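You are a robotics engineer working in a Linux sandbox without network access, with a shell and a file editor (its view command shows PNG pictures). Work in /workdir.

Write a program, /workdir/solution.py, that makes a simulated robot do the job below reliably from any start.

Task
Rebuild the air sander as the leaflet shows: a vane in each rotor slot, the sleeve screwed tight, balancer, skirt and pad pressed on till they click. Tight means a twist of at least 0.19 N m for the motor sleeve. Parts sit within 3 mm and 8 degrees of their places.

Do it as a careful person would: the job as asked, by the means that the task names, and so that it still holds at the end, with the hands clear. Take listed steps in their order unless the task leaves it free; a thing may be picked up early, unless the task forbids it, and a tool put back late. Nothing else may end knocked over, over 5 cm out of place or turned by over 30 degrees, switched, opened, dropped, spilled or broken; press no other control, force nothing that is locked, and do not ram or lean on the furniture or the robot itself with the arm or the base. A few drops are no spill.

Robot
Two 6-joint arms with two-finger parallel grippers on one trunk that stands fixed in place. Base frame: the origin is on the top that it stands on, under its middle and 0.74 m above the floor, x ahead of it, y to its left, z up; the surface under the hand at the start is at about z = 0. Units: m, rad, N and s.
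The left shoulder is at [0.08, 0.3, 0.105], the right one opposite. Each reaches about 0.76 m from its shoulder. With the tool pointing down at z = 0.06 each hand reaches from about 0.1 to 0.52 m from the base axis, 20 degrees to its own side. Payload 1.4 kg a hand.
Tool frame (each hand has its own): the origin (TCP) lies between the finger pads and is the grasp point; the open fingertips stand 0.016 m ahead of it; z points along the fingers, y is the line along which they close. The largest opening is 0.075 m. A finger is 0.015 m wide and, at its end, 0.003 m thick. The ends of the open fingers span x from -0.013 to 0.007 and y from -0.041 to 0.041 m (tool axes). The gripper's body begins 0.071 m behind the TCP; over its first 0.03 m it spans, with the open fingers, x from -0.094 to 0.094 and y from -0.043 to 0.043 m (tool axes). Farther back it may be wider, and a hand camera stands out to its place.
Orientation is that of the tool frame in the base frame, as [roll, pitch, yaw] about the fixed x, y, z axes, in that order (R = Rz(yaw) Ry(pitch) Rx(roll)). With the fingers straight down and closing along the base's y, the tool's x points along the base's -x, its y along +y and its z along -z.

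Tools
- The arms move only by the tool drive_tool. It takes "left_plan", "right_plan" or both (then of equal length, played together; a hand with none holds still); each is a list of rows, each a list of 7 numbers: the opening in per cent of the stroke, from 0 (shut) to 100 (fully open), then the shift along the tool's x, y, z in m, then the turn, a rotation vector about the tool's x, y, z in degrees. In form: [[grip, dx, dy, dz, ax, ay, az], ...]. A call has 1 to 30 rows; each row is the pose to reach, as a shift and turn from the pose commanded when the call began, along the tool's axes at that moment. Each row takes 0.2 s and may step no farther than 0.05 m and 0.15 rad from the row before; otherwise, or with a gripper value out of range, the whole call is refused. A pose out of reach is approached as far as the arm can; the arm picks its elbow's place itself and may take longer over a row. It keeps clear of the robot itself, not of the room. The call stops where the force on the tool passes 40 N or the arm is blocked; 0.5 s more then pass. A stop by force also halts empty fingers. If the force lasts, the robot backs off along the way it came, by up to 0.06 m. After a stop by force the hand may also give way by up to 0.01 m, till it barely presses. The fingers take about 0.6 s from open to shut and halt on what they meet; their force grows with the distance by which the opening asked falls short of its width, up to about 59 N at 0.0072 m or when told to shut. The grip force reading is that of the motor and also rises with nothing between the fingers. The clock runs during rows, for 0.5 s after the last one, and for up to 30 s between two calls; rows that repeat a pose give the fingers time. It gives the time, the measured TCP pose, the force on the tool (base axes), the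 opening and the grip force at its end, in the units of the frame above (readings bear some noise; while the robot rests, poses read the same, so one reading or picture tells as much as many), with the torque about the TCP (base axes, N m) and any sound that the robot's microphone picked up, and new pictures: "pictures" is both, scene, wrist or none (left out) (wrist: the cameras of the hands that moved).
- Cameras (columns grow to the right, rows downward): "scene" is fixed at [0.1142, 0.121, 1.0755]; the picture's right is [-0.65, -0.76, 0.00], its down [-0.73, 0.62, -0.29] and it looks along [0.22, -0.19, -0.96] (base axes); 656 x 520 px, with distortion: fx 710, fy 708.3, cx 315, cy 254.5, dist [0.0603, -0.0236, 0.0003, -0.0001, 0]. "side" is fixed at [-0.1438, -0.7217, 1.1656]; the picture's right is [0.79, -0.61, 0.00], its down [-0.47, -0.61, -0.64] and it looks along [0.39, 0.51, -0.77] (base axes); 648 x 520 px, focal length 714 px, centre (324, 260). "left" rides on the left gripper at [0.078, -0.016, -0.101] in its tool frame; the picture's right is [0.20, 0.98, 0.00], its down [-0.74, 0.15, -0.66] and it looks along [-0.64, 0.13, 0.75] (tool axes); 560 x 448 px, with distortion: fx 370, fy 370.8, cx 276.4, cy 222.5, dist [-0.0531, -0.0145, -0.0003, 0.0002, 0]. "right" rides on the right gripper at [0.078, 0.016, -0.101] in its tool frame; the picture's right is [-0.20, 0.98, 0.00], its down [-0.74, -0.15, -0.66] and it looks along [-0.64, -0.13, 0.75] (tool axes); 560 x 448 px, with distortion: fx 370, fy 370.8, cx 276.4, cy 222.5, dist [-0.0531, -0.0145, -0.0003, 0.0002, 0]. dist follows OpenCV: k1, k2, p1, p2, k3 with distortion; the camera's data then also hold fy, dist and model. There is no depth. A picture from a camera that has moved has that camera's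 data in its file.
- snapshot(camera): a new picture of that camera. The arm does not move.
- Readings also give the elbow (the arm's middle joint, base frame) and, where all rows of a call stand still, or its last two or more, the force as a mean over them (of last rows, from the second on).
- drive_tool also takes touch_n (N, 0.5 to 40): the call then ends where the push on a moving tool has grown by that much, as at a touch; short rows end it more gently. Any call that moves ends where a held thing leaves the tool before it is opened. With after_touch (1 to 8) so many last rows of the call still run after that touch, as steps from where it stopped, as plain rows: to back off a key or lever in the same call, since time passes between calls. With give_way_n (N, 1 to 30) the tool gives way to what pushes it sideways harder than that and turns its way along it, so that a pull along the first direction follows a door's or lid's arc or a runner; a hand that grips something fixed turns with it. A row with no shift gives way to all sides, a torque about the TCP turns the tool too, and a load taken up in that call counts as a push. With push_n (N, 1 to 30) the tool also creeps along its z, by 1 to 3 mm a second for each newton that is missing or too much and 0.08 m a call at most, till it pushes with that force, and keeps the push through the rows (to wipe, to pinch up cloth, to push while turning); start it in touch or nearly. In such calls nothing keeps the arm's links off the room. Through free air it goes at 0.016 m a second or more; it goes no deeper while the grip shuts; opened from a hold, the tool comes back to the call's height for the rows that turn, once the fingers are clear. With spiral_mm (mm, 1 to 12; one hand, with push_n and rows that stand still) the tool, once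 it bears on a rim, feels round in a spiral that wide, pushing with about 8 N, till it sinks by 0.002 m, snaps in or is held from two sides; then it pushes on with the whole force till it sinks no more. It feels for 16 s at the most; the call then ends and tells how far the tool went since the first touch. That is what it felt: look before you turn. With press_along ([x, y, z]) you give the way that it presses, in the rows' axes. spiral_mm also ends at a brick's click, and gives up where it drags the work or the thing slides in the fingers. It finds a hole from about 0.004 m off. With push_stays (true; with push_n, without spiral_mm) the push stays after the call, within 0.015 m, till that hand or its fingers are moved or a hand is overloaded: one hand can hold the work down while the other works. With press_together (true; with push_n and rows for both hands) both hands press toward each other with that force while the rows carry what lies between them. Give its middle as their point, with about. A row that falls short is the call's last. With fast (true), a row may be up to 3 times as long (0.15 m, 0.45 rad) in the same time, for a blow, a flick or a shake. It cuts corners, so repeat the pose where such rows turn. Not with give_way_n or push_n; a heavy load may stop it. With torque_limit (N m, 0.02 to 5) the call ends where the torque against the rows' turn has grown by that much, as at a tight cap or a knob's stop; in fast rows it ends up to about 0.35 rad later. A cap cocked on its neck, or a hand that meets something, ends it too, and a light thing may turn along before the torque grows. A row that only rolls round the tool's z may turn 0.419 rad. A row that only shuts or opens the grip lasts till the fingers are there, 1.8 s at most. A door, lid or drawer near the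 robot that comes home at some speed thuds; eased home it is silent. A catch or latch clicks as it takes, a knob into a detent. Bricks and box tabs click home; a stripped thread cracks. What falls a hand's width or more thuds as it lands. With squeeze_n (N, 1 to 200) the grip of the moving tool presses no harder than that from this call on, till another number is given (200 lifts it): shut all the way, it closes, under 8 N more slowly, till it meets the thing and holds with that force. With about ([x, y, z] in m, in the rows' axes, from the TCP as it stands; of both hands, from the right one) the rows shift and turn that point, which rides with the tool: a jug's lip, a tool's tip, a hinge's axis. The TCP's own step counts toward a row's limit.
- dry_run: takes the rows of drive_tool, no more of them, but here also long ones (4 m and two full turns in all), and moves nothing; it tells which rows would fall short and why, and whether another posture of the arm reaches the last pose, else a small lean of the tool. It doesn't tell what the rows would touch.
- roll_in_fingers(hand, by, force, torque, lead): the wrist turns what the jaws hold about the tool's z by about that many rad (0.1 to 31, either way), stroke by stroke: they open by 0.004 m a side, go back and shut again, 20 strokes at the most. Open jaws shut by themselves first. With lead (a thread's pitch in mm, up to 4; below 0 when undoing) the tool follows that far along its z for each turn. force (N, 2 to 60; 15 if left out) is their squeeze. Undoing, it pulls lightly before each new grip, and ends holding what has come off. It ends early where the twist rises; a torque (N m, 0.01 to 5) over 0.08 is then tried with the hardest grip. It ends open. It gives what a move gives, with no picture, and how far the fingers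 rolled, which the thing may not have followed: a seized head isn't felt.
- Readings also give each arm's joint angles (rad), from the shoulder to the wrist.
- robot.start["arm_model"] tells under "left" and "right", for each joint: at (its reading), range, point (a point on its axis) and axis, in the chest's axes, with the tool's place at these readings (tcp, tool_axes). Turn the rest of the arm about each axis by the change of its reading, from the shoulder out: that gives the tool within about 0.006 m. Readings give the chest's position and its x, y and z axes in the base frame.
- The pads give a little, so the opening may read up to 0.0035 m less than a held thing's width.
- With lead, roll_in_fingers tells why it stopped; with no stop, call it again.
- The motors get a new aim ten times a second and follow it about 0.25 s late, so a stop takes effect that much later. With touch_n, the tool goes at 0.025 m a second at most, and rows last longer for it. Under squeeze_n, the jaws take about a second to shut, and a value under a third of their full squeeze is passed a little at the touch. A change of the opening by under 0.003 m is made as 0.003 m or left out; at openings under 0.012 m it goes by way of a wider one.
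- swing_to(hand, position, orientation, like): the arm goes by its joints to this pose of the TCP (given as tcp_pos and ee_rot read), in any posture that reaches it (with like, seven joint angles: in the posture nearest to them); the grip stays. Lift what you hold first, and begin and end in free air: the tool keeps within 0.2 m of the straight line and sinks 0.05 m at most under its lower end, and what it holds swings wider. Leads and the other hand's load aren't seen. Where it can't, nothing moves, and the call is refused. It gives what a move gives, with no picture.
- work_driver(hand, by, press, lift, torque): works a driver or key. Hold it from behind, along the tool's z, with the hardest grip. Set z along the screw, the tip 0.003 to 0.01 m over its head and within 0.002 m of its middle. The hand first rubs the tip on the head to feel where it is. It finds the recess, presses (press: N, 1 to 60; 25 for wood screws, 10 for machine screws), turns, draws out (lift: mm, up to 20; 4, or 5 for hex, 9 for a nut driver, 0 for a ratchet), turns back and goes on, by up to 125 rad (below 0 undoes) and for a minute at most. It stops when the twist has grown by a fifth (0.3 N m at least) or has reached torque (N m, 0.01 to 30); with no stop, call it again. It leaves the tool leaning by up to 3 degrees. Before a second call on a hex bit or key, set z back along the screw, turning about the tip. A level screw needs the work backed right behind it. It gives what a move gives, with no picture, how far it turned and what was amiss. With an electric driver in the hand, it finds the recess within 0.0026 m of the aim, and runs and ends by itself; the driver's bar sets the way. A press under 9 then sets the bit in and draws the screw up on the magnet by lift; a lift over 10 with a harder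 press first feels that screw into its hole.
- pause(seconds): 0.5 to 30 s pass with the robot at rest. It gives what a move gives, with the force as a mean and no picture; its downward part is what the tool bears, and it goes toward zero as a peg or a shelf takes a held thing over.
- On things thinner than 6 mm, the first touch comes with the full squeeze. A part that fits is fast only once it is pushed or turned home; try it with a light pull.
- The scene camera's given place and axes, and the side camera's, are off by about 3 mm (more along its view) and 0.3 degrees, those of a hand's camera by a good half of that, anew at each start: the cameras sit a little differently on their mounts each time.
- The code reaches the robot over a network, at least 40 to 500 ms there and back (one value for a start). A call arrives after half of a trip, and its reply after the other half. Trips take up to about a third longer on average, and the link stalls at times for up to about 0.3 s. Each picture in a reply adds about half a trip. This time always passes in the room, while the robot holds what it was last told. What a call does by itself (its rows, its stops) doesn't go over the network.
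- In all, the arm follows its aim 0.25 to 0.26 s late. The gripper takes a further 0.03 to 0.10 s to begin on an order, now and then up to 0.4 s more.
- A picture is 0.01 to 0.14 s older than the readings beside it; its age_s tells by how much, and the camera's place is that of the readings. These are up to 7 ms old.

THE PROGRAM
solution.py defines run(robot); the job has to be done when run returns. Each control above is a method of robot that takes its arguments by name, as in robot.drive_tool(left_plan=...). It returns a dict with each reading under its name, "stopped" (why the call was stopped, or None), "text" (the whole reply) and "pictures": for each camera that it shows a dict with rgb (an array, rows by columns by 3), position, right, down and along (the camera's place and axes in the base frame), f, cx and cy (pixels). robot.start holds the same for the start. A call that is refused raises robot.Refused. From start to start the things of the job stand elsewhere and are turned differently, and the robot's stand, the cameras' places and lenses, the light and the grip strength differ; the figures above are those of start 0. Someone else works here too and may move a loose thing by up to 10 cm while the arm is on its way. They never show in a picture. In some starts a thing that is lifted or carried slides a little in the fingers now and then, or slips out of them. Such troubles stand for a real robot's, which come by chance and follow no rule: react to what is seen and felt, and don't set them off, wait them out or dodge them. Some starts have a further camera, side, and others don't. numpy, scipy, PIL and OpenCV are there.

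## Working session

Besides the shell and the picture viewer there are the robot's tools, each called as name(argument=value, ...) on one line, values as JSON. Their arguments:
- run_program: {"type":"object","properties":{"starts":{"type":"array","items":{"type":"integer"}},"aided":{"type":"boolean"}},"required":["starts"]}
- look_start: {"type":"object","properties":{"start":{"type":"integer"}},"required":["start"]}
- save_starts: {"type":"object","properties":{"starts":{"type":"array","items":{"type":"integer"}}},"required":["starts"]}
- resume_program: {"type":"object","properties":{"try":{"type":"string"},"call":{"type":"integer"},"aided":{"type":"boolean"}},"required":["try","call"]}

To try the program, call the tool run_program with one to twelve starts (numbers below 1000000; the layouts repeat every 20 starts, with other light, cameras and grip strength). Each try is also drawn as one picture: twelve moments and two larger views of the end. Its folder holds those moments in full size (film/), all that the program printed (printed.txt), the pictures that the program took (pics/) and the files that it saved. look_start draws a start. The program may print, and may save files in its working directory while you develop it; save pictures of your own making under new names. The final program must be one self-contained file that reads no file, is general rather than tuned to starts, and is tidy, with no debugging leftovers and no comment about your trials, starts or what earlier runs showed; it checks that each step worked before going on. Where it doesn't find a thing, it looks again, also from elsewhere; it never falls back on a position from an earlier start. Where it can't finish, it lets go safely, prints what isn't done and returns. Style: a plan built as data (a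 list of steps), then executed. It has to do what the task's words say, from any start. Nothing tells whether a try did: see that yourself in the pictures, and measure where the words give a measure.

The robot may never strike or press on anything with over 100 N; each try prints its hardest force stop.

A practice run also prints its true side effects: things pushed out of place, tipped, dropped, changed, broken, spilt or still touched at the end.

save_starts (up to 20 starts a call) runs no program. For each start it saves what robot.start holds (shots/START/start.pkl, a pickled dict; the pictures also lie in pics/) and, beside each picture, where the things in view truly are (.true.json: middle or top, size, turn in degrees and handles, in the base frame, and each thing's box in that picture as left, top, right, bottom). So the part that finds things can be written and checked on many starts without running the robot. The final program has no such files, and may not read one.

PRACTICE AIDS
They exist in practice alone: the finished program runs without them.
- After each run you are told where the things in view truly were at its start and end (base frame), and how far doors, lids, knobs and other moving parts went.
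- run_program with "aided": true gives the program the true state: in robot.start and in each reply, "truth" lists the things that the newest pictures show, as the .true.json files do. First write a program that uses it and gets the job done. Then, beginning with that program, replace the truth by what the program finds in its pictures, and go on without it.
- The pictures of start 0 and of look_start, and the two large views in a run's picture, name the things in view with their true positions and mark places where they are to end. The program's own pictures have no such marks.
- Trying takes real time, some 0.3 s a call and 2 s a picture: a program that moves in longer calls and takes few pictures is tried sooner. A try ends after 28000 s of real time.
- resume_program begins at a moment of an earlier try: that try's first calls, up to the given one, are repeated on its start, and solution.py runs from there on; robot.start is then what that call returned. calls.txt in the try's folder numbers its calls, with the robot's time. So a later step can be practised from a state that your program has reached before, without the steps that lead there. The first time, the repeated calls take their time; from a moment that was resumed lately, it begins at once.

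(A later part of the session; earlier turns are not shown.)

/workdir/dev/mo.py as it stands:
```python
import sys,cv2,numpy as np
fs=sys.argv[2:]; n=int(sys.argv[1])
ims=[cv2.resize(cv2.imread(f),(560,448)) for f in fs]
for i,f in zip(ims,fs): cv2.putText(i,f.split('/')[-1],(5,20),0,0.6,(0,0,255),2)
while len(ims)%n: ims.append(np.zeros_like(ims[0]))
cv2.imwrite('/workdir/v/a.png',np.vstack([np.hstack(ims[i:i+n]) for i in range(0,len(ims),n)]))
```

```bash
cd /workdir/src; cat c_models.py; sed -n '/^def search/,$p' b_vis.py
```

```text
# ---------------------------------------------------------------- the hand, the work station and the parts

# Each camera's pose in its tool frame, before find_mount corrects it.
MOUNT = {"left": pose(rot(np.radians([-34.35, -27.92, 74.68])), [0.0775, -0.0157, -0.1012]),
         "right": pose(rot(np.radians([-29.48, -36.2, 96.83])), [0.0775, 0.0157, -0.1013])}
STROKE = 0.075


@functools.lru_cache(128)
def fingers(gap, grown=0.0):
    """The two fingers in the tool frame, for an opening in mm."""
    def section(side, z, back, inner, outer):
        return [(x, side * (gap / 2 + y), z) for x, y in ((8.4, inner), (8.4, outer), (back, inner), (back, inner + 1))]

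    def lengthwise(a, b):
        return abs(a[2] - b[2]) > 5

    solids = []
    for side in (1, -1):
        tip, knee = section(side, 11.2, -4.4, -1.2, 1.65), section(side, -14.9, -26.9, -0.05, 6.25)
        waist, root = section(side, -43.4, -51.6, 1.2, 18.1), section(side, -70, -75, 2.4, 29)
        solids += [Block(tip + knee, 1.5, grown=grown, use=lambda a, b: lengthwise(a, b) or min(a[2], b[2]) > 0),
                   Block(knee + waist, 2.5, grown=grown, use=lengthwise), Block(waist + root, 8, grown=grown, use=unseen)]
    return solids


TIP, JAW_FRONT = 16.3 * MM, 8.2 * MM


@functools.lru_cache(128)
def jaws(gap, grown=0.0):
    """The room that the two fingers take up in the tool frame, for an opening in mm."""
    def section(side, z, back, outer):
        return [(x, side * (gap / 2 + y), z) for x, y in ((8.3, 0), (8.3, outer), (back, 0), (back, min(outer, 3)))]

    solids = []
    for side in (1, -1):
        tip, knee, root = section(side, 16.3, -8, 3.3), section(side, -15, -27, 7), section(side, -70, -75, 29)
        solids += [Block(tip + knee, 4, grown=grown, use=unseen), Block(knee + root, 8, grown=grown, use=unseen)]
    return solids


PALM = [box(-60, 22, -72, 72, -110, -68, step=15, use=unseen), box(-94, 12, -72, 72, -110, -62, step=15, use=unseen)]
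WRIST = [box(-88, 0, -44, 44, -215, -110, step=15, use=unseen), box(0, 104, -42, 42, -150, -104, step=15, use=unseen),
         box(70, 104, -42, 42, -110, -86, step=15, use=unseen)]

# The station in its own frame, whose origin is on the table under the sander's axis.
BOARD_TOP = 0.012
BOARD = box(-155, 165, -365, 355, 0, 12, step=7, creases=True, use=lambda a, b: min(a[2], b[2]) > 0)
PLATE = box(-65, 65, -90, 70, 14.4, 25.2)
BLOCK = box(10, 60, 130, 180, 12, 23.6, creases=True)
RACK = box(93.4, 117.5, 121.5, 318, 12, 18.4, step=6, creases=True)
SLABS = [BOARD, PLATE, BLOCK, RACK]
ALONG_HANDLE = pose(rot([np.pi / 2, 0, 0]), [0, 0, 0.0519])
SANDER = [
    Lathe([(0, 25, "-"), (31, 25, "-"), (31, 45, "-"), (30.5, 52), (29.8, 57), (29.1, 62),
           (26, 66, "-"), (22, 67.5, "-"), (0, 67.5, "-")]),
    Lathe([(0, 67.5, "-"), (23.55, 67.9), (23.55, 79.4), (22.85, 80.1),
           (21.5, 80.1, "-"), (20.5, 79, "-"), (20.5, 74, "-"), (0, 74, "-")]),
    Lathe([(31, 25, "-"), (38, 25, "-"), (38, 48, "-"), (31, 48, "-")]),
    Lathe([(0, 20, "-"), (11.6, 20, "-"), (11.6, 40), (11.6, 66), (0, 66, "-")], ALONG_HANDLE),
    Lathe([(0, 66, "-"), (5.85, 66), (5.85, 94), (0, 94, "-")], ALONG_HANDLE),
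    box(38, 70, -14, 14, 36, 49, use=unseen)]
STATION = SLABS + SANDER
RACK_PLACES = [pose(rot([0, 0, -np.pi / 2]), [0.105, 0.143 + 0.038 * k, BOARD_TOP]) for k in range(5)]
TABLE = [box(-900, 900, -1200, 1200, -50, 0, step=999, use=unseen)]
SHEET = [Block([(x + d, y, z) for x, z in ((0, 5), (160, 266)) for y in (-210, 210) for d in (0, 2)], 8)]
LEAFLET = [Block([(x, y, z) for x, z in ((-7, 0), (220, 0), (220, 272), (158, 272)) for y in (-216, 216)], 20, use=unseen)]

SLOTS = 5
SLOT_PITCH = 2 * np.pi / SLOTS


def sector(inner, outer, z0, z1, **options):
    """A slice of a disc with the given (radius, angle) corners inside and outside."""
    return Block([(r * np.cos(a), r * np.sin(a), z) for r, a in inner + outer for z in (z0, z1)], 1.5, True, **options)


def rotor_solids():
    def shows(a, b):
        return a[2] == b[2] or abs(wrap(np.arctan2(a[1], a[0]), SLOT_PITCH)) < 0.2

    half = np.arcsin(1.95 / 14)
    arc = np.linspace(half, SLOT_PITCH - half, 5)
    lobes = [sector([(3.3, a + SLOT_PITCH / 2)], [(14, a + b) for b in arc], 10, 30, use=shows)
             for a in np.arange(SLOTS) * SLOT_PITCH]
    shaft = Lathe([(0, 0, "-"), (3.3, 0), (4.1, 0.8), (4.1, 10, "-"), (5, 10, "-"),
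                   (5, 30), (5, 55.1, "c"), (4.1, 56), (0, 56, "-")])
    return lobes + [shaft]


def balancer_solids():
    def shows(a, b):
        return max(np.hypot(*a[:2]), np.hypot(*b[:2])) > 15 and (a[2] == b[2] or abs(a[1]) > 14.4)

    arc = np.linspace(-1.125, 1.125, 9)
    weight = sector([(9.5, np.pi + a) for a in (-0.77, 0.77)], [(16.15, np.pi + a) for a in arc], 0.6, 11.85, use=shows)
    return [Lathe([(5, 0, "c"), (10, 0, "c"), (10, 10.6, "c"), (8.6, 12), (0, 12, "-"), (0, 9, "-"), (5, 9, "-")]), weight,
            Lathe([(0, 12, "-"), (5, 12), (5, 19, "c"), (4, 20), (0, 20, "-")], shift(PIN))]


# The parts, each standing on its own origin. PIN is how far the balancer's pin lies off its axis.
PIN = 0.002
SHAPES = {
    "rear plate": [Lathe([(0, 0, "-"), (19.8, 0), (19.8, 14.7, "c"), (16.8, 14.7, "-"), (16.8, 17, "c"),
                          (5.3, 17), (4.5, 16.2), (4.5, 6, "-"), (0, 6, "-")])],
    "rotor": rotor_solids(),
    "cylinder": [Lathe([(17.1, 0), (19.9, 0), (19.9, 21.8, "c"), (17.1, 21.8, "c")])],
    "vane": [box(-5, 5, -1.5, 1.5, 0, 20, step=1.0)],
    "front plate": [Lathe([(5.4, 0), (19.9, 0), (19.9, 10.6, "c"), (6.3, 10.7), (5.4, 9.8)])],
    "sleeve": [Lathe([(23.6, 0, "-"), (27.45, 0), (27.45, 48.3, "c"), (24.5, 48.3, "-"), (24.5, 54.8),
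                      (11.8, 54.8, "c"), (11.8, 52, "-"), (23.6, 52, "-")])],
    "balancer": balancer_solids(),
    "skirt": [Lathe([(24.9, 0), (28.55, 0), (28.55, 17.5, "c"), (24.9, 17.5, "c")])],
    "pad": [Lathe([(5, 0, "-"), (17.8, 0), (17.8, 11.5, "-"), (25.15, 11.5), (25.15, 21.8, "c"),
                   (0, 21.8, "-"), (0, 8, "-"), (5, 8, "-")])]}


def search(views, solids, T, prior, about, others, count):
    """Poses within the prior at which many of a body's edges lie on edges in the pictures, the best first."""
    seen = [(view, view.probes(solids, T, about, others)) for view in views]
    seen, root = [(view, probes) for view, probes in seen if len(probes[0])], np.linalg.cholesky(prior)
    if not seen:
        return []
    across = np.concatenate([np.einsum("ni,nij->nj", normal, slopes) for _, (_, normal, slopes) in seen]) @ root
    gains, axes = np.linalg.eigh(across.T @ across / len(across))
    pixels = np.sqrt(np.maximum(gains, 1e-9))
    random = np.random.default_rng(0)
    samples = np.r_[np.zeros((1, 6)), random.normal(size=(3000, 6)) * 1.3]
    blurs = [b for b in (6, 3) if b < pixels.max() * 0.8] + [1.5, 1.5]
    for blur in blurs:
        score = sum(view.votes(probes, samples @ (root @ axes).T, blur) for view, probes in seen) / len(across)
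        score, best = score - 0.004 * (samples ** 2).sum(1), []
        while len(best) < 12 and score.max() > -1:
            best.append(samples[score.argmax()])
            score[np.linalg.norm((samples - best[-1]) * pixels, axis=1) < 1.2 * blur] = -2
        steps = random.normal(size=(len(best), 150, 6)) * np.minimum(0.5 * blur / pixels, 0.7)
        steps[:, 0] = 0
        samples = (np.array(best)[:, None] + steps).reshape(-1, 6)
    return [moved(T, root @ axes @ s, about) for s in best[:count]]


class Fit:
    """A body's pose in some pictures, the share of its edges that bear it out, and its covariance about a point."""

    def __init__(self, views, solids, T, prior, about, others=(), start=None, spreads=(2, 1.4, 1, 0.7)):
        info = np.linalg.inv(prior)
        self.T = T if start is None else start
        for spread in spreads:
            off = twist_to(self.T, T, about)
            H, b, support, self.count = info.copy(), -info @ off, 0.0, 0
            for view in views:
                p, uv, normal = view.outline(solids, self.T, others)
                if len(p):
                    offset, weight = view.match(uv, normal, spread)
                    J = np.einsum("ni,nij->nj", normal, view.slopes(p, uv, about))
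                    w = weight / (1 + (offset / spread) ** 2) / (1.0 + 0.25 * spread ** 2)
                    H, b = H + J.T * w @ J, b + J.T @ (w * offset)
                    support += (weight * np.exp(-0.5 * (offset / 0.8) ** 2)).sum()
                    self.count += len(p)
            self.T = moved(self.T, np.linalg.solve(H, b), about)
        self.cov, self.quality = np.linalg.inv(H), support / max(self.count, 1)
        self.score = support / (self.count + 5) - 0.003 * off @ info @ off


def locate(views, solids, T, prior, about, others=(), tries=3):
    """The best fit of a body that is thought to be at T, give or take the prior."""
    starts = search(views, solids, T, prior, about, others, tries) or [T]
    return max((Fit(views, solids, T, prior, about, others, start) for start in starts), key=lambda fit: fit.score)
```

```bash
cd /workdir/dev; cat mk y1.py; cat det.py | head -60; sed -n 1,120p ../src/f_cell.py
```

```text
#!/bin/bash
# mk script.py [run start call]
cd /workdir; cat src/[a-z]_*.py dev/dbg.py > solution.py
if [ -n "$2" ]; then python3 - "$@" >> solution.py <<'F'
import sys,pickle,base64,glob
_,_,r,s,c=sys.argv; d=glob.glob(f'/workdir/runs/{int(r):03d}_start{s}*')[0]
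st=pickle.load(open(d+'/more.pkl','rb'))['states'][int(c)]
print('RESUME=pickle.loads(base64.b64decode(%r))'%base64.b64encode(pickle.dumps(st)))
F
else echo "RESUME=None" >> solution.py; fi
cat dev/$1 >> solution.py; python3 -m py_compile solution.py
STOP=99
def run(robot):
    b=Builder(proxied(robot)); first=0; failure=None
    try:
        if RESUME: dbg.restore(b,RESUME); first=RESUME['cell']['step']
        else: failure=b.attempt(b.set_up,tries=2)
        for i in range(first,min(STOP,len(PLAN))):
            if failure: break
            dbg.step=i; dbg.mark(b,'STEP %d %s'%(i,PLAN[i].kind))
            failure=b.attempt(getattr(b,PLAN[i].action),PLAN[i])
        print('failure',failure,'at',getattr(dbg,'step',None)); dbg.step=getattr(dbg,'step',0)+(not failure); dbg.mark(b,'END')
        b.attempt(b.clear_hands,tries=2)
    except Exception:
        import traceback; dbg.say('CRASH',traceback.format_exc()); print("CRASH")
    finally: dbg.dump(); print('real %.0f'%(time.time()-dbg.t0))
from off import *
import json
def truthT(L):
    T={}
    for l in L:
        for k,v in l['truth'].items(): T[k]=v if len(v)>=len(T.get(k,[])) else T[k]
    b=T['sander work board'][0]['centre']; o=np.array([b[0]-.005,b[1]+.005,0])
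    return {k:[(np.array(t['centre'])-o,t['tilt'],t['yaw']) for t in T.get(n,[])] for k,n in TRUE.items()}
def getviews(r,s):
    L=looks(r,s); V=[]
    for l in L:
        v=view(l); v.screens+=[(jaws(75,2.)+PALM+WRIST,l['other'][0])]; v.n=l['n']; v.hand=l['hand']
        f=locate([v],STATION,np.eye(4),spread_of(.006,.015),v.eye,tries=3); D=inv(f.T); v.T=D@v.T; v.screens[0]=(v.screens[0][0],D@v.screens[0][1]); V.append(v)
    return V,truthT(L)
def fast(s):
    P,tr=pickle.load(open('/workdir/dev/c19.pkl','rb'))[s]; V=[]
    for l,(T,a,b) in zip(looks(19,s),P):
        v=view(l); v.T=T; v.screens=[(v.screens[0][0],a),(jaws(75,2.)+PALM+WRIST,b)]; v.n=l['n']; v.hand=l['hand']; V.append(v)
    cell,M=state(19,s)
    return cell,V,tr
STARTS=(20,21,22,23,24,26,27,29,31,37,38,39)
# ---------------------------------------------------------------- the cell: looking and getting about

class Lost(Failed):
    """A part is not where it was thought to be."""

    def __init__(self, part, where):
        super().__init__(f"the {part.kind} is not {where}")
        self.part = part


class Part:
    """A part of the sander and what is known of it."""

    def __init__(self, kind):
        self.kind, self.solids = kind, SHAPES[kind]
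        self.cloud = np.concatenate([s.cloud for s in self.solids])
        self.height, self.radius = self.cloud[:, 2].max(), np.hypot(*self.cloud[:, :2].T).max()
        self.period = {"rotor": SLOT_PITCH, "vane": np.pi, "balancer": 2 * np.pi}.get(kind, 1e-6)
        self.T, self.last, self.seated, self.clicked = None, None, False, False
        self.tried, self.shunned, self.losses = None, [], 0

    def like(self, T, other):
        """Of the poses in which the part looks as it does at T, the one nearest to the other."""
        angle = yaw(inv(T) @ other)
        return T @ turn(z=angle - wrap(angle, self.period))

    def upturned(self, T):
        return T @ shift(z=self.height) @ turn(x=np.pi)

    def lose(self):
        if self.T is not None:
            self.T, self.last, self.losses = None, self.T, self.losses + 1

    def middle(self, T=None):
        return apply(self.T if T is None else T, [0, 0, self.height / 2])

    def find(self, views, T, prior, others, tries=3):
        """The part's best fit in the pictures, near a pose."""
        if self.kind == "vane":
            views = [view.red for view in views if view.inside(view.project(self.middle(T)), -30)]
        fit = locate(views, self.solids, T, prior, self.middle(T), others, tries)
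        dbg.quiet or dbg.fitted(self, views, fit, T, others)  #D
        return fit


class Cell:
    """The robot, the station and the parts. Poses are in the station's frame: on the table under the sander's axis."""

    def __init__(self, robot):
        self.robot = robot
        self.arms = [Arm(self, hand) for hand in HANDS]
        self.parts = [Part(kind) for kind in SHAPES for _ in range(SLOTS if kind == "vane" else 1)]
        # Until the leaflet has been seen, the arms keep out of all the room in which it may stand.
        self.room = [(TABLE, np.eye(4)), (LEAFLET, shift(0.175, -0.11)), (LEAFLET, shift(0.175, 0.11))]
        for arm in self.arms:
            arm.read(robot.start)

    def call(self, name, **arguments):
        """Calls one of the robot's controls and takes in what it reads and hears."""
        try:
            reply = getattr(self.robot, name)(**arguments)
        except self.robot.Refused as refusal:
            raise Failed(f"{name} was refused: {refusal}") from None
        dbg.called(self, name, arguments, reply)  #D
        for arm in self.arms if name != "snapshot" else ():
            arm.read(reply)
            if arm.load and any(sound in str(reply.get("heard")) for sound in ("snap", "click")):
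                arm.load.clicked = True
        return reply

    def other(self, arm):
        return self.arms[arm is self.arms[0]]

    def part(self, kind):
        return next(part for part in self.parts if part.kind == kind)

    def things(self, *leave_out):
        """The parts that rest somewhere, as bodies."""
        held = [arm.load for arm in self.arms]
        return [(p.solids, p.T) for p in self.parts if p.T is not None and p not in held and p not in leave_out]

    def carried(self, *leave_out):
        return [(arm.load.solids, arm.pose() @ arm.hold) for arm in self.arms if arm.load and arm.load not in leave_out]

    def obstacles(self, *leave_out):
        return [(STATION, np.eye(4))] + self.room + self.things(*leave_out)

    # Looking.

    def find_mount(self, arm, picture):
        """Corrects the camera's place on the hand from the fingers in its picture."""
        view = View(picture)
        view.T, view.screens = MOUNT[arm.hand], [(PALM, np.eye(4))]
        fit = locate([view], fingers(round(arm.gap / MM, 1)), np.eye(4), spread_of(1.7 * MM, 0.003), view.eye)
        arm.mount = inv(fit.T) @ MOUNT[arm.hand]

    def landmarks(self, view):
        """The solids that tell a camera's pose, and what may hide them. Where the station is out of view, fitted parts serve."""
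        in_view = len(view.outline(STATION, np.eye(4), self.things() + self.carried())[0]) >= 40
        fitted = [] if in_view else [part for part in self.parts if part.seated and part.period < 0.1]
        return STATION + [solid.placed(part.T) for part in fitted for solid in part.solids], self.things(*fitted) + self.carried()

    def look(self, arm):
        """A picture from the hand, with the camera's pose taken from the station in it."""
        view = View(self.call("snapshot", camera=arm.hand)["pictures"][arm.hand])
        own, hands = fingers(round(arm.gap / MM * 2) / 2, 0.7) + PALM, self.other(arm).bodies(grown=2.0)
        for _ in range(3):
            view.T, prior, _ = arm.camera()
            view.screens = [(own, view.T @ inv(arm.mount))] + hands
            solids, others = self.landmarks(view)
            fit = locate([view], solids, np.eye(4), prior, view.eye, others, tries=2)
            rough = np.trace(prior[3:, 3:]) > 0.02 ** 2
            if fit.quality < 0.42 or fit.count < (150 if rough else 20):
                arm.local = np.eye(4)
                break
            arm.learn(inv(fit.T) @ view.T, fit.cov + (prior * 0.02 if rough else 0))
            if not rough:
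                break
        view.T, view.screens = arm.pose() @ arm.mount, [(own, arm.pose())] + hands
        dbg.looked(self, arm, view, fit, prior)  #D
```

```bash
cd /workdir/dev; sed 's/^STOP=99/STOP=3/' y1.py > y3.py; ./mk y3.py
```

```text
(no output)
```

run_program(starts=[184], aided=true)

```text
start 184: the program ran to its end; ended at 337 s after 227 calls; force stops 0; side effects: none; picture: runs/038_start184/film.png
truly, at the start (base frame, m): rear end plate middle [0.215, 0.155, 0.021], turned -175.0 degrees; rotor middle [0.43, 0.228, 0.04], turned 158.0 degrees; motor cylinder middle [0.506, 0.333, 0.023], turned -73.0 degrees; vane middle [0.465, 0.33, 0.022], turned -90.0 degrees; vane middle [0.465, 0.292, 0.022], turned -90.0 degrees; vane middle [0.465, 0.254, 0.022], turned -90.0 degrees; vane middle [0.465, 0.216, 0.022], turned -90.0 degrees; vane middle [0.465, 0.178, 0.022], turned -90.0 degrees; front end plate middle [0.255, -0.223, 0.018], turned 36.0 degrees; motor sleeve middle [0.44, -0.137, 0.039], turned 46.0 degrees; balancer middle [0.443, -0.286, 0.022], turned -144.0 degrees; dust skirt middle [0.435, -0.22, 0.021], turned -90.0 degrees; sanding pad middle [0.337, -0.346, 0.017], turned -176.0 degrees; sander work board middle [0.365, 0.03, 0.012], turned -90.0 degrees; clamped sander body middle [0.36, 0.023, 0.046], turned -90.0 degrees; leaflet middle [0.642, 0.062, 0.133], turned -91.0 degrees
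truly, at the end (base frame, m): rear end plate middle [0.36, 0.035, 0.083], turned 156.0 degrees; rotor middle [0.36, 0.035, 0.109], turned 129.0 degrees; motor cylinder middle [0.36, 0.035, 0.1], turned -132.0 degrees; vane middle [0.465, 0.33, 0.022], turned -90.0 degrees; vane middle [0.465, 0.292, 0.022], turned -90.0 degrees; vane middle [0.465, 0.254, 0.022], turned -90.0 degrees; vane middle [0.465, 0.178, 0.022], turned -90.0 degrees; front end plate middle [0.255, -0.223, 0.018], turned 36.0 degrees; motor sleeve middle [0.44, -0.137, 0.039], turned 46.0 degrees; balancer middle [0.443, -0.286, 0.022], turned -143.0 degrees; dust skirt middle [0.435, -0.22, 0.021], turned -90.0 degrees; sanding pad middle [0.337, -0.346, 0.017], turned -176.0 degrees; clamped sander body middle [0.36, 0.023, 0.046], turned -90.0 degrees; sander work board middle [0.365, 0.03, 0.012], turned -90.0 degrees; leaflet middle [0.647, 0.061, 0.133], turned -92.0 degrees
failure None at 2
real 824
```

```bash
cd /workdir/dev; cp /tmp/final_35.py /workdir/solution.py; cat lg; ls ../runs/038_start184; ./lg 38 184 0 400 | grep -i "leaflet\|found\|swept\|sight\|STEP\|fail\|station" | cut -c1-200 | head -50
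```

```text
#!/bin/bash
# lg run start first last [pattern to drop]
d=$(ls -d /workdir/runs/$(printf %03d $1)_start$2 /workdir/runs/$(printf %03d $1)_start$2_* 2>/dev/null | head -1)
awk -F'[][ ]' -v a=${3:-0} -v b=${4:-99999} '$2>=a && $2<=b' $d/log.txt | grep -v "None \['stops so far\|${5-look \|step \|fit }" | sed 's/  */ /g' | cut -c1-170
calls.txt
film
film.png
log.pkl
log.txt
more.pkl
o_0033_0001.jpg
o_0033_0002.jpg
o_0033_0003.jpg
o_0033_0004.jpg
o_0033_0005.jpg
o_0033_0006.jpg
o_0033_0007.jpg
o_0033_0008.jpg
o_0033_0009.jpg
o_0033_0010.jpg
o_0033_0011.jpg
o_0033_0012.jpg
o_0033_0013.jpg
o_0033_0014.jpg
o_0033_0015.jpg
o_0033_0016.jpg
o_0033_0017.jpg
o_0033_0018.jpg
o_0033_0019.jpg
o_0033_0020.jpg
o_0033_0021.jpg
o_0033_0022.jpg
o_0033_0023.jpg
o_0033_0024.jpg
o_0033_0025.jpg
o_0033_0026.jpg
o_0033_0027.jpg
o_0033_0028.jpg
o_0033_0029.jpg
o_0033_0030.jpg
o_0033_0031.jpg
o_0033_0032.jpg
o_0033_0033.jpg
o_0033_0034.jpg
o_0033_0035.jpg
o_0033_0036.jpg
o_0033_0037.jpg
o_0033_0038.jpg
o_0033_0039.jpg
o_0033_0040.jpg
o_0033_0041.jpg
o_0033_0042.jpg
o_0033_0043.jpg
o_0033_0044.jpg
o_0033_0045.jpg
o_0036_0046.jpg
o_0038_0047.jpg
o_0042_0048.jpg
o_0046_0049.jpg
o_0050_0050.jpg
o_0050_0051.jpg
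o_0053_0052.jpg
o_0053_0053.jpg
o_0056_0054.jpg
o_0056_0055.jpg
o_0059_0056.jpg
o_0059_0057.jpg
o_0062_0058.jpg
o_0062_0059.jpg
o_0065_0060.jpg
o_0065_0061.jpg
o_0069_0062.jpg
o_0069_0063.jpg
o_0073_0064.jpg
o_0073_0065.jpg
o_0076_0066.jpg
o_0078_0067.jpg
o_0084_0068.jpg
o_0086_0069.jpg
o_0090_0070.jpg
o_0094_0071.jpg
o_0094_0072.jpg
o_0094_0073.jpg
o_0094_0074.jpg
o_0097_0075.jpg
o_0097_0076.jpg
o_0097_0077.jpg
o_0097_0078.jpg
o_0100_0079.jpg
o_0100_0080.jpg
o_0100_0081.jpg
o_0100_0082.jpg
o_0103_0083.jpg
o_0103_0084.jpg
o_0103_0085.jpg
o_0103_0086.jpg
o_0106_0087.jpg
o_0106_0088.jpg
o_0106_0089.jpg
o_0106_0090.jpg
o_0110_0091.jpg
o_0110_0092.jpg
o_0114_0093.jpg
o_0114_0094.jpg
o_0117_0095.jpg
o_0120_0096.jpg
o_0123_0097.jpg
o_0126_0098.jpg
o_0129_0099.jpg
o_0134_0100.jpg
o_0137_0101.jpg
o_0140_0102.jpg
o_0142_0103.jpg
o_0148_0104.jpg
o_0154_0105.jpg
o_0160_0106.jpg
o_0171_0107.jpg
o_0174_0108.jpg
o_0176_0109.jpg
o_0180_0110.jpg
o_0183_0111.jpg
o_0187_0112.jpg
o_0191_0113.jpg
o_0191_0114.jpg
o_0191_0115.jpg
o_0191_0116.jpg
o_0194_0117.jpg
o_0194_0118.jpg
o_0194_0119.jpg
o_0194_0120.jpg
o_0197_0121.jpg
o_0197_0122.jpg
o_0197_0123.jpg
o_0197_0124.jpg
o_0200_0125.jpg
o_0200_0126.jpg
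o_0200_0127.jpg
o_0200_0128.jpg
o_0203_0129.jpg
o_0203_0130.jpg
o_0203_0131.jpg
o_0203_0132.jpg
o_0206_0133.jpg
o_0206_0134.jpg
o_0206_0135.jpg
o_0206_0136.jpg
o_0209_0137.jpg
o_0209_0138.jpg
o_0209_0139.jpg
o_0209_0140.jpg
o_0212_0141.jpg
o_0212_0142.jpg
o_0212_0143.jpg
o_0212_0144.jpg
o_0215_0145.jpg
o_0215_0146.jpg
o_0215_0147.jpg
o_0215_0148.jpg
o_0218_0149.jpg
o_0218_0150.jpg
o_0218_0151.jpg
o_0218_0152.jpg
o_0221_0153.jpg
o_0221_0154.jpg
o_0225_0155.jpg
o_0225_0156.jpg
pics
printed.txt
solution.py
[3 3s] station 0.57 [357.54 39.27 2.92] 0.0
[33 53s] leaflet 0.94 [184.28 28.27 1.65]
[33 53s] found skirt 0.73 [ 75.3 -255.33 12.24] tilt 0.23
[33 53s] found pad 0.68 [ -21.81 -379.09 4.51] tilt 21.89
[33 53s] found sleeve 0.68 [ 79.95 -172.51 12.08] tilt 0.51
[33 53s] found front plate 0.67 [-105.64 -258.1 12.76] tilt 1.39
[33 53s] found cylinder 0.61 [145.89 298.05 11.68] tilt 0.91
[33 53s] found rotor 0.52 [ 70.76 193.32 11.55] tilt 0.72
[33 53s] found rear plate 0.49 [-145.07 120.12 12.02] tilt 1.1
[33 53s] found balancer 0.47 [ 80.95 -323.19 12.43] tilt 0.54
[33 53s] === mark 33 STEP 0 rear plate real 168
[36 88s] sight rear plate 0.55 0 6
[73 130s] === mark 73 STEP 1 rotor real 334
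[76 135s] sight rotor 0.55 0 34
[114 180s] === mark 114 STEP 2 cylinder real 462
[117 188s] sight cylinder 0.6 4 10
[120 193s] sight cylinder 0.61 9 10
[123 197s] sight cylinder 0.5 2 11
[126 203s] sight cylinder 0.64 4 12
[129 208s] sight cylinder 0.55 9 10
[129 208s] FAILED the cylinder is not within reach
[129 208s] === mark 129 failed real 516
[134 220s] sight cylinder 0.69 3 8
[137 225s] sight cylinder 0.65 4 10
[140 230s] sight cylinder 0.53 9 10
[165 262s] FAILED the cylinder is not between the jaws
[165 262s] === mark 165 failed real 615
[171 270s] sight cylinder 0.71 3 8
[174 274s] sight cylinder 0.61 10 11
```

```bash
cd /workdir/dev; cat off.py | head -50; ./lg 38 184 114 142 "step " | head -60; sed -n '/def approach/,/def take/p' ../src/h_hand.py
```

```text
from dw import *
import re
for f in sorted(glob.glob('/workdir/src/[e-z]_*.py')): exec(compile(open(f).read(),f,'exec'))
exec(open('/workdir/dev/dbg.py').read())
dbg.say=lambda *a: print(*[np.round(x,2) if isinstance(x,(np.ndarray,float)) else x for x in a]); dbg.show=lambda *a,**k: None
def more(r,s): return pickle.load(open(glob.glob(f'/workdir/runs/{r:03d}_start{s}*')[0]+'/more.pkl','rb'))
def state(r,s,n=None,cls=None):
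    M=more(r,s); st=M['states'][n if n is not None else max(M['states'])]
    class R: start=st['start']
    cell=(cls or Builder)(R); dbg.restore(cell,st); return cell,M
[114 180s] look right q=0.66 n=468 d= [-0.37 -0.1 0.37 1.01 -1.37 0.04]
[114 180s] fit rotor q=0.63 n=441 at [-0.1 0.18 80.58] up [-0.23 0.09] yaw -15.0 d [ 0.03 0.21 -0.42 -1.51 -4.02 -10.83]
[114 180s] sits? rotor [0.14 0.17 0.42] 0.25 False
[114 180s] === mark 114 STEP 2 cylinder real 462
[114 180s] sits? cylinder [146.12 298.04 77.02] 0.91 False
[114 180s] plan cylinder left direct lean 22 3.64 0.02 [-0.1 0.49 1.56 0.67 1.5 -0.08] [ 0.72 0.26 1.58 0.88 1.5 -0.06]
[117 188s] look left q=0.63 n=64 d= [-0.43 -0.63 -0.3 1.07 0.18 -2.35]
[117 188s] fit cylinder q=0.62 n=166 at [158.14 212.16 10.21] up [33.01 -2.06] yaw -2.0 d [ 18.37 -86.34 -3.47 31.27 599.72 -38.64]
[117 188s] sight cylinder 0.6 4 10
[117 188s] plan cylinder left direct lean 54 4.65 0.02 [0.12 0.63 1.36 0.79 1.6 0.09] [ 0.7 -0.17 2.28 0.04 1.47 -0.05]
[120 193s] look left q=0.60 n=63 d= [ 0.03 -0.06 0.57 -0.27 -1.63 1.01]
[120 193s] fit cylinder q=0.64 n=171 at [159.58 204.42 11.31] up [37.53 -0.28] yaw -0.8 d [ 2.29 -7.4 0.43 -39.82 100.27 -0.38]
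[120 193s] sight cylinder 0.61 9 10
[120 193s] plan cylinder left direct lean 54 4.66 0.02 [0.12 0.75 1.15 0.98 1.58 0.13] [ 0.7 -0.17 2.28 0.04 1.47 -0.04]
[123 197s] look left q=0.68 n=52 d= [-0.06 -0.1 0.46 -0.46 -0.73 1.48]
[123 197s] fit cylinder q=0.51 n=187 at [146.56 299.57 11.92] up [-0.21 -0.03] yaw -0.0 d [ -20.2 95.19 3.28 -9.66 -717.72 -13.08]
[123 197s] sight cylinder 0.5 2 11
[123 197s] plan cylinder left direct lean 22 3.64 0.02 [-0.1 0.48 1.59 0.65 1.5 -0.08] [ 0.72 0.26 1.58 0.88 1.5 -0.05]
[126 203s] look left q=0.61 n=57 d= [-0.22 0.23 -0.8 2.22 2.03 -0.27]
[126 203s] fit cylinder q=0.66 n=165 at [156.48 215.11 10.44] up [33.61 -0.02] yaw -0.0 d [ 16.35 -84.46 -3.55 -4.37 630.45 -12.83]
[126 203s] sight cylinder 0.64 4 12
[126 203s] plan cylinder left direct lean 54 4.64 0.02 [0.1 0.63 1.36 0.8 1.57 0.1 ] [ 0.7 -0.17 2.28 0.04 1.47 -0.05]
[129 208s] look left q=0.62 n=61 d= [-0.12 0.1 0.26 0.55 -0.91 0.67]
[129 208s] fit cylinder q=0.58 n=166 at [160.23 208.91 11.29] up [38.31 -0.17] yaw -0.2 d [ 4.65 -6.23 0.13 -8.34 105.56 -14.45]
[129 208s] sight cylinder 0.55 9 10
[129 208s] FAILED the cylinder is not within reach
[129 208s] === mark 129 failed real 516
[134 220s] look left q=0.61 n=190 d= [ 0.99 0.45 -0.36 2.26 -2.17 -0.24]
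[134 220s] fit cylinder q=0.74 n=118 at [145.94 298.29 11.91] up [ 0.21 -0.11] yaw 0.1 d [ -21.54 89.39 3.41 -5.06 -728.74 -10.24]
[134 220s] sight cylinder 0.69 3 8
[134 220s] sits? cylinder [146.17 298.28 76.79] 0.23 False
[134 220s] plan cylinder left direct lean 22 3.64 0.02 [-0.1 0.48 1.58 0.66 1.51 -0.08] [ 0.72 0.26 1.58 0.88 1.5 -0.06]
[137 225s] look left q=0.64 n=63 d= [ 0.54 0.32 -0. 1.76 -0.87 0.86]
[137 225s] fit cylinder q=0.67 n=165 at [157.06 208.97 10.33] up [33.9 -0.04] yaw 0.2 d [ 17.53 -89.31 -3.7 -3.63 629.43 -7.16]
[137 225s] sight cylinder 0.65 4 10
[137 225s] plan cylinder left direct lean 54 4.65 0.02 [0.11 0.64 1.33 0.82 1.58 0.12] [ 0.7 -0.17 2.28 0.04 1.47 -0.05]
[140 230s] look left q=0.64 n=56 d= [ 0.23 -0.13 0.44 -0.85 -0.94 1.56]
[140 230s] fit cylinder q=0.56 n=166 at [160.23 209.16 11.88] up [39.08 -0.18] yaw -0.1 d [ 4.16 0.16 0.73 -6.83 117.57 -12.07]
[140 230s] sight cylinder 0.53 9 10
[142 233s] look left q=0.68 n=44 d= [-0.35 -0.11 0.38 -0.5 -0.13 1.4 ]
[142 233s] fit cylinder q=0.71 n=169 at [156.88 209.34 9.66] up [40.78 -0.85] yaw 0.4 d [-3.03 0.06 -2.53 8.63 41.39 -7.87]
    def approach(self, part, move):
        """Brings the open jaws in front of a part. Tells whether the part still is as the move was planned for."""
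        arm, expected, part.tried = move.arm, part.T, part.T @ move.grasp
        self.set_jaws(arm, opening(move.grip, move.spare))
        self.travel(arm, arm.posture(part.T @ move.grasp @ shift(z=-BACK_OFF))[0])
        self.sight(part, self.look(arm))
        change = twist_to(part.T, expected, part.middle(expected))
        return np.linalg.norm(change[:3]) < 7 * MM and np.linalg.norm(change[3:]) < 0.17

    def take(self, part, move):
```

```bash
cd /workdir/dev; R=../runs/038_start184; python3 mo.py 3 $R/o_0117_0095.jpg $R/o_0120_0096.jpg $R/o_0123_0097.jpg $R/o_0129_0099.jpg $R/o_0134_0100.jpg $R/o_0142_0103.jpg; sed -n 1,60p dw.py
```

```text
import sys,time,pickle
for f in ('a_base','b_vis','c_models','d_chain'): exec(open(f'/workdir/src/{f}.py').read())
from mont import *
np.set_printoptions(precision=3,suppress=True,linewidth=190)
def rpy(a): return Rotation.from_euler('xyz',a).as_matrix()
def meas(r,h): return pose(rpy(r[h+'_ee_rot']),r[h+'_tcp_pos'])
def draw(view,things,f=2,crop=None,flipit=True,others=()):
    x0,y0,x1,y1=crop if crop is not None else (0,0,view.rgb.shape[1],view.rgb.shape[0])
    im=cv2.resize(view.rgb[y0:y1,x0:x1],None,fx=f,fy=f,interpolation=cv2.INTER_CUBIC)
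    for i,(s,T) in enumerate(things):
        p,uv,n=view.outline(s,T,[t for j,t in enumerate(things) if j!=i]+list(others))
        for u in uv:
            c=((u-[x0,y0]+.5)*f-.5)*16
            cv2.circle(im,(int(c[0]),int(c[1])),int(16*min(1.3,.6*f)),[(0,255,0),(255,0,255),(0,255,255),(255,255,0)][i%4],-1,cv2.LINE_AA,4)
    return im[::-1,::-1].copy() if flipit else im
def around(view,P,half):
    u=view.project(np.array(P)); h,w=view.rgb.shape[:2]
    x=int(np.clip(u[0]-half,0,w-2*half)); y=int(np.clip(u[1]-half,0,h-2*half)); return (x,y,x+2*half,y+2*half)
def fitmount(d,h):
    v=View(d['pictures'][h]); v.T=MOUNT[h].copy(); v.screens=[(PALM,np.eye(4))]
    F=locate([v],fingers(round(d[h+'_finger_gap']*1000,1)),np.eye(4),spread_of(.0017,.003),v.eye.copy())
    return inv(F.T)@MOUNT[h]
def origin(rec):
    for n,k,r in rec:
        for t in (r or {}).get('truth',[]):
            if t['name']=='sander work board': return shift(t['centre'][0]-.005,t['centre'][1]+.005,0)
import json
def picfiles(n,s):
    return sorted(glob.glob(f'/workdir/runs/{n:03d}_start{s}/pics/*.png'),key=lambda f:int(os.path.basename(f).split('_')[0]))
def readpic(f):
    d=json.load(open(f[:-4]+'.json')); d['rgb']=cv2.imread(f)[...,::-1].copy(); return d
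def looks(n,s):
    L=runs(n,s); F=[f for f in picfiles(n,s) if not os.path.basename(f).startswith('000') and f.endswith(('left.png','right.png'))]
    assert len(F)>=len(L),(len(F),len(L))
    for l,f in zip(L,F): l['file']=f; assert l['hand'] in f
    return L
def view(l):
    v=View(readpic(l['file'])); v.T=l['T'].copy(); v.screens=[(fingers(round(max(l['gap'],0)*2000)/2,.7)+PALM,l['tool'])]; return v
```

View /workdir/v/a.png

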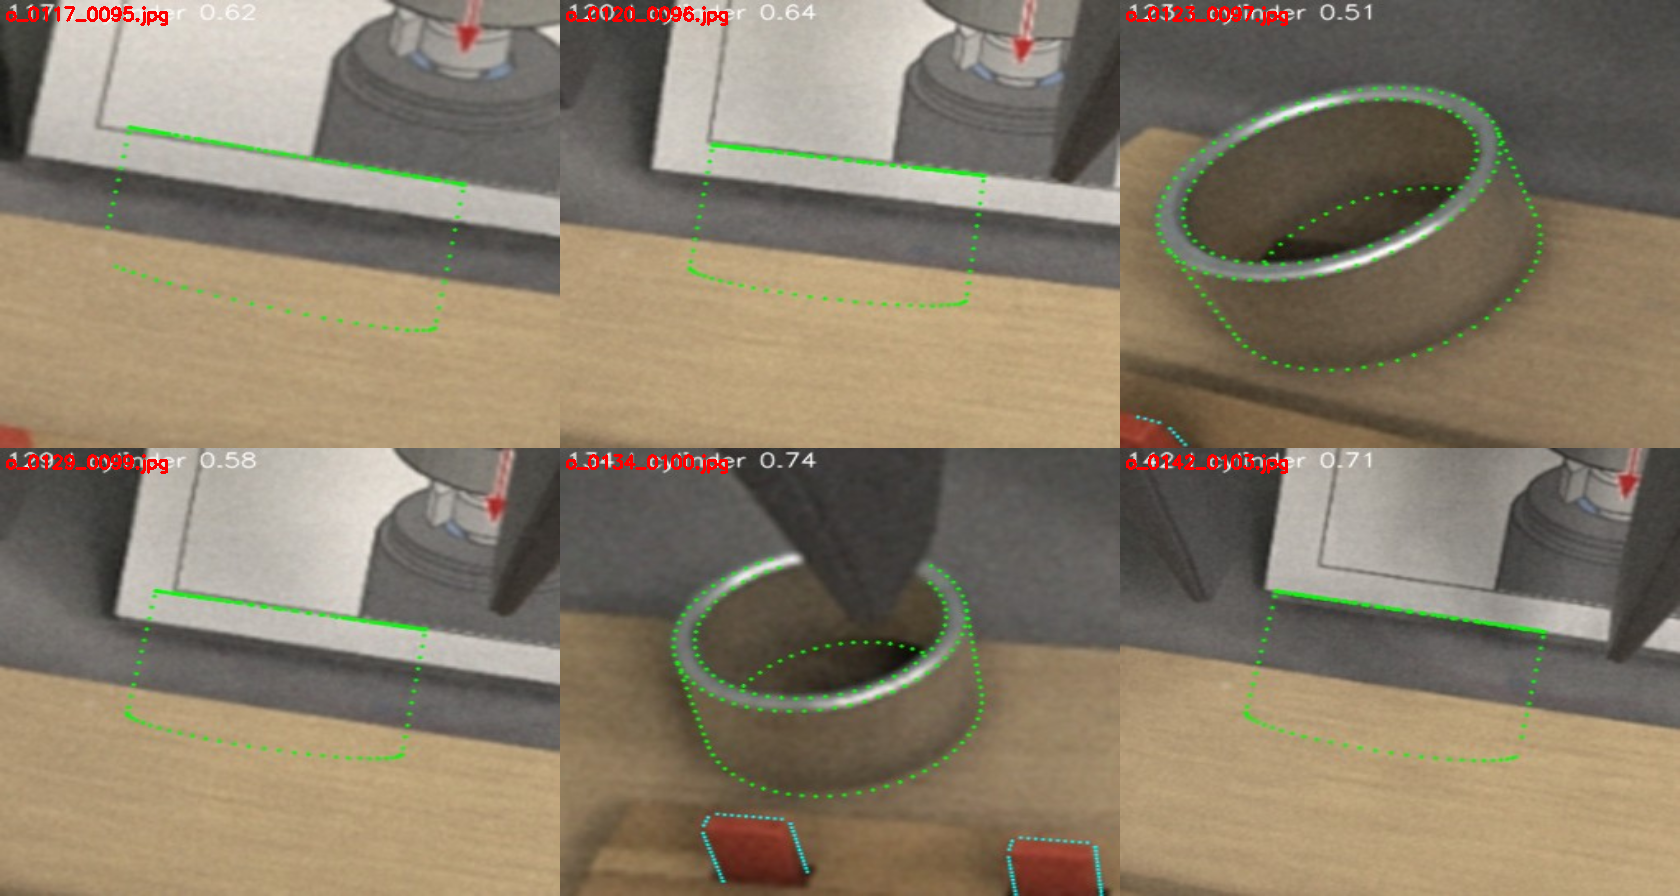

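```bash
cd /workdir/dev; export OMP_NUM_THREADS=1 OPENBLAS_NUM_THREADS=1; sed -n 1,128p ../src/h_hand.py; sed -n '/def room_for/,/def way/p' ../src/f_cell.py; grep -n "def bodies" -A12 ../src/e_arm.py
```

```text
# ---------------------------------------------------------------- picking and placing

# A part's width in the jaws, the height of the fingertips over its foot and how far ahead of its axis they take it (mm),
# the usual lean of the tool (degrees) and the part's weight (N).
Grip = namedtuple("Grip", "width floor ahead lean weight")
GRIPS = {"rear plate": Grip(39.6, 7.6, 0, 22, 1.6), "rotor": Grip(10, 32, 0, 22, 0.9), "cylinder": Grip(39.8, 5, 0, 22, 0.55),
         "vane": Grip(3, 9, -4.6, 33, 0), "front plate": Grip(39.8, 1.8, 0, 22, 0.35), "sleeve": Grip(55, 26, 0, 30, 0.8),
         "balancer": Grip(10, 13, 0, 14, 0.3), "skirt": Grip(57, 2.5, 0, 14, 0.1), "pad": Grip(50.3, 9, 0, 14, 0.2)}
ROTOR_BODY = Grip(28, 11.8, 0, 90, 0.9)
FALLEN_VANE = [Grip(width, floor, ahead * side, lean * side, 0) for side in (1, -1) for width, floor, ahead, lean in (
    (3, 9, -4.6, 35), (3, 9, -6.5, 49), (3, 9, -6.5, 54), (3, 9, -6.5, 60), (3, 2, -3, 90),
    (10, 9, -3, 25), (10, 4.5, -10.4, 47), (10, 4.5, -10.4, 51), (10, 4.5, -10.3, 55), (10, 0, -9, 70), (10, 2, -6.6, 90))]
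PAD_DEPTH, BACK_OFF = 6.3 * MM, 0.04

Move = namedtuple("Move", "arm grip grasp goal spare cost")


def grasp(grip, azimuth, lean):
    """The tool's pose in a part's frame."""
    R = tool_axes(azimuth, lean)
    drop = PAD_DEPTH * np.cos(lean) + JAW_FRONT * abs(np.sin(lean))
    centre = toward(azimuth) * grip.ahead * MM + UP * (grip.floor * MM + drop) + [PIN * (grip is GRIPS["balancer"]), 0, 0]
    return pose(R, centre - R[:, 2] * (TIP - PAD_DEPTH))


def overturned(part, T):
    """Whether a part has to be set upright before it can be fitted."""
    return tilt(T) > LYING and part.kind not in ("rotor", "vane")


def across(part, T):
    """Grips across the width of a part that lies on its side or head, and the upright frame in which they are given."""
    heading = np.arctan2(T[1, 2], T[0, 2])
    frame = pose(rot([0, 0, heading]), T[:3, 3])
    points = apply(inv(frame) @ T, part.cloud)
    y = points[:, 1]
    x = (points[y < y.min() + MM, 0].mean() + points[y > y.max() - MM, 0].mean()) / 2 + 0.003 * np.sin(tilt(T))
    grips = [Grip(np.ptp(y) / MM, floor, 0, 30, GRIPS[part.kind].weight) for floor in (3, 4.5)]
    return grips, inv(T) @ frame @ shift(x, (y.min() + y.max()) / 2, points[:, 2].min())


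def opening(grip, spare):
    return min(grip.width * MM + spare, STROKE)


def strain(arm, poses):
    """How awkward each of a stack of tool poses is for the arm; infinite if it is out of reach."""
    flat = poses.reshape(-1, 4, 4)
    _, first, back = np.unique(flat.reshape(-1, 16).round(4) + 0.0, axis=0, return_index=True, return_inverse=True)
    q, margin = arm.posture(flat[first])
    cost = 0.3 * q[:, 5] ** 2 + (q[:, 4] - np.pi / 2) ** 2 + 5 * np.maximum(0.25 - margin, 0)
    reach = np.linalg.norm(flat[first, :2, 3] - arm.foot[:2], axis=1)
    cost += 3 * reach + 25 * np.maximum(reach - 0.5, 0)
    return np.where((margin > 0.05) & (flat[first, 2, 2] < -0.45), cost, np.inf)[back].reshape(poses.shape[:-2])


class Handler(Finder):
    """Picks parts up and puts them down."""

    def fits(self, part, T, G, gap, apart, near=0.3 * MM):
        """Whether the open hand has room round a part, and on its way there."""
        solids = jaws(round(gap / MM)) + PALM + WRIST
        fixed = [(STATION, np.eye(4))] + self.room + [(p.solids, p.T) for p in self.parts if p.seated and p is not part]
        loose = self.things(part, *[p for p in self.parts if p.seated])
        poses = [T @ G @ shift(z=-back) for back in (0, BACK_OFF / 2, BACK_OFF)]
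        return all(clearance(solids, P, fixed, near) >= near and clearance(solids, P, loose, apart) >= apart for P in poses)

    def plan(self, part, T, goals, above):
        """The best move of a part from a pose to one of the goals, which it has to reach from so far above; or None."""
        grip, frame = GRIPS[part.kind], np.eye(4)
        if overturned(part, T):
            grips, frame = across(part, T)
            choices = list(itertools.product(grips, (0, np.pi), range(-48, 49, 6)))
        elif part.kind == "vane" and tilt(T) > TILTED:
            choices = [(grip, side + np.pi / 2 * (grip.width > 3), grip.lean) for grip in FALLEN_VANE for side in (0, np.pi)]
        elif part.kind == "vane":
            choices = list(itertools.product([grip], (0, np.pi), (grip.lean, grip.lean + 4)))
        elif tilt(T) > LYING:
            azimuths = np.arctan2(T[2, 1], T[2, 0]) + np.array([0, np.pi])
            choices = list(itertools.product([grip], azimuths, (48, 54, 60, 70, 80, 90)))
            choices += itertools.product([ROTOR_BODY] if part.kind == "rotor" else [], azimuths, (-100, -90, -80, 80, 90, 100))
        else:
            leans = grip.lean + np.array([0, 8, 16, -8, -16] + [24, 32] * int(tilt(T) > TILTED))
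            choices = list(itertools.product([grip], SPINS, leans))
        grasps = frame @ np.array([grasp(grip, azimuth, lean * DEG) for grip, azimuth, lean in choices])
        moves = []
        for arm in self.arms:
            cost = np.maximum(strain(arm, T @ grasps), strain(arm, T @ grasps @ shift(z=-BACK_OFF)))
            cost += [abs(abs(lean) - abs(grip.lean)) * 0.03 for grip, _, lean in choices]
            cost += sum(np.abs(T @ grasps - tool).max((1, 2)) < 0.2 for tool in part.shunned) * 0.8
            some = np.flatnonzero(np.isfinite(cost))
            if len(some):
                there = np.array(goals)[None] @ grasps[some, None]
                cost = cost[some, None] + strain(arm, there) + strain(arm, shift(z=above) @ there)
                moves += [(cost[i, k], arm, some[i], k) for i, k in np.argwhere(np.isfinite(cost))]
        moves.sort(key=lambda move: move[0])
        for spare, apart in ((0.018, 4 * MM), (0.008, 1 * MM)):
            can_pick = functools.cache(lambda i: self.fits(part, T, grasps[i], opening(choices[i][0], spare), apart))
            for cost, arm, i, k in moves:
                grip = choices[i][0]
                if can_pick(i) and self.fits(part, goals[k], grasps[i], opening(grip, 0.009), 2 * MM):
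                    return Move(arm, grip, grasps[i], goals[k], spare, cost + (spare < 0.01))
        return None

    def refresh(self, part, views, shifts, turns):
        """Corrects a resting part's pose from pictures."""
        others = self.obstacles(part) + self.carried()
        fit = part.find(views, part.T, spread_of(shifts, turns), others)
        if fit.quality < (0.33 if part.seated else FAINT) or fit.count < 15:
            raise Lost(part, "where it was")
        part.T = fit.T

    def measure(self, arm, views, loose=False):
        """Corrects how the load sits in the jaws, unless too little of it shows."""
        part, tool = arm.load, arm.pose()
        spin = spread_of(0, [0, 0, 0.05 * (part.kind == "balancer" and len(views) > 1)], (tool @ arm.hold)[:3, :3])

        def within(shifts, turns):
            prior = spread_of(np.array(shifts) * MM, turns, tool[:3, :3]) + spin
            return part.find(views, tool @ arm.hold, prior, self.obstacles() + self.carried(part))

        fit = None if loose else within([0.7, 0.5, 0.7], [0.008, 0.015, 0.008])
        if loose or fit.quality < 0.48:
            slid = within([2.5, 0.7, 2.5], [0.012, 0.07, 0.012])
            fit = slid if loose or (slid.quality > fit.quality + 0.08 and slid.count > 0.8 * fit.count) else fit
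        if fit.count >= 12:
            if fit.quality < FAINT:
                raise Lost(part, "to be seen in the jaws")
    def room_for(self, arm, q, bodies, enough, gap=None):
        """How far the hand and its load stay from the bodies at a posture."""
        (solids, T), = arm.bodies(q, gap)
        room = clearance(solids, T, bodies, enough)
        return clearance(arm.load.solids, T @ arm.hold, bodies, room) if arm.load else room

    def apart(self, arm, q, other_q=None):
        """How much room is left between the arms beyond what the robot keeps by itself."""
        other = self.other(arm)
        limbs, hands = [arm.limbs(q), other.limbs(other_q)], arm.bodies(q) + other.bodies(other_q)
        limb_to_limb = np.linalg.norm(limbs[0][:, None] - limbs[1], axis=2).min()
        limb_to_hand = min(solid.distance(apply(inv(T), points)).min()
                           for (_, T), points in zip(hands, limbs[::-1]) for solid in PALM + WRIST)
        return min(limb_to_limb - 0.13, limb_to_hand - 0.07, clearance(*hands[0], hands[1:], 0.05) - 0.022)

    def raised(self, arm, q, level, radius=0.0):
        """The posture lifted by shoulder and elbow until the tool is at least at a level, and so far from the arm's base."""
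        q, place = q.copy(), arm.pose(q)[:3, 3]
        outward = max(radius - np.linalg.norm((place - arm.foot)[:2]), 0)
        rise = max(level - place[2], 0) * UP + outward * toward(arm.heading(place))
        for _ in range(4):
            q[1:3] += np.linalg.lstsq(arm.jacobian(arm.pose(q)[:3, 3], q)[:3, 1:3], rise / 4, rcond=None)[0]
        return np.clip(q, *(arm.chain.range + [0.02, -0.02]).T) if rise.any() else q

    def between(self, arm, a, b, step):
        size = max(np.linalg.norm(arm.pose(a)[:3, 3] - arm.pose(b)[:3, 3]), np.abs(b - a).max() * 0.28)
        return list(np.linspace(a, b, int(size / step) + 2)[1:]) if size > 0 else []

    def way(self, arm, goal, alone=False):
86:    def bodies(self, q=None, gap=None, grown=0.0):
87-        return [(jaws(round((self.gap if gap is None else gap) / MM), grown) + PALM + WRIST, self.pose(q))]
88-
89-    def limbs(self, q=None):
90-        """Points along the arm from the elbow to the palm."""
91-        q = self.q if q is None else q
92-        T, points, _ = self.chain.links(q + self.offset)
93-        line = apply(self.base, np.r_[points[2:5], [apply(T, [-0.03, 0, -0.13])]])
94-        return np.concatenate([np.linspace(a, b, 5) for a, b in zip(line, line[1:])])
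95-
96-    def unfolded(self, q, lenience=0.0):
97-        """Whether the hand and its camera keep away from the arm's own base and from the trunk."""
98-        T = self.chain.forward(q)
```

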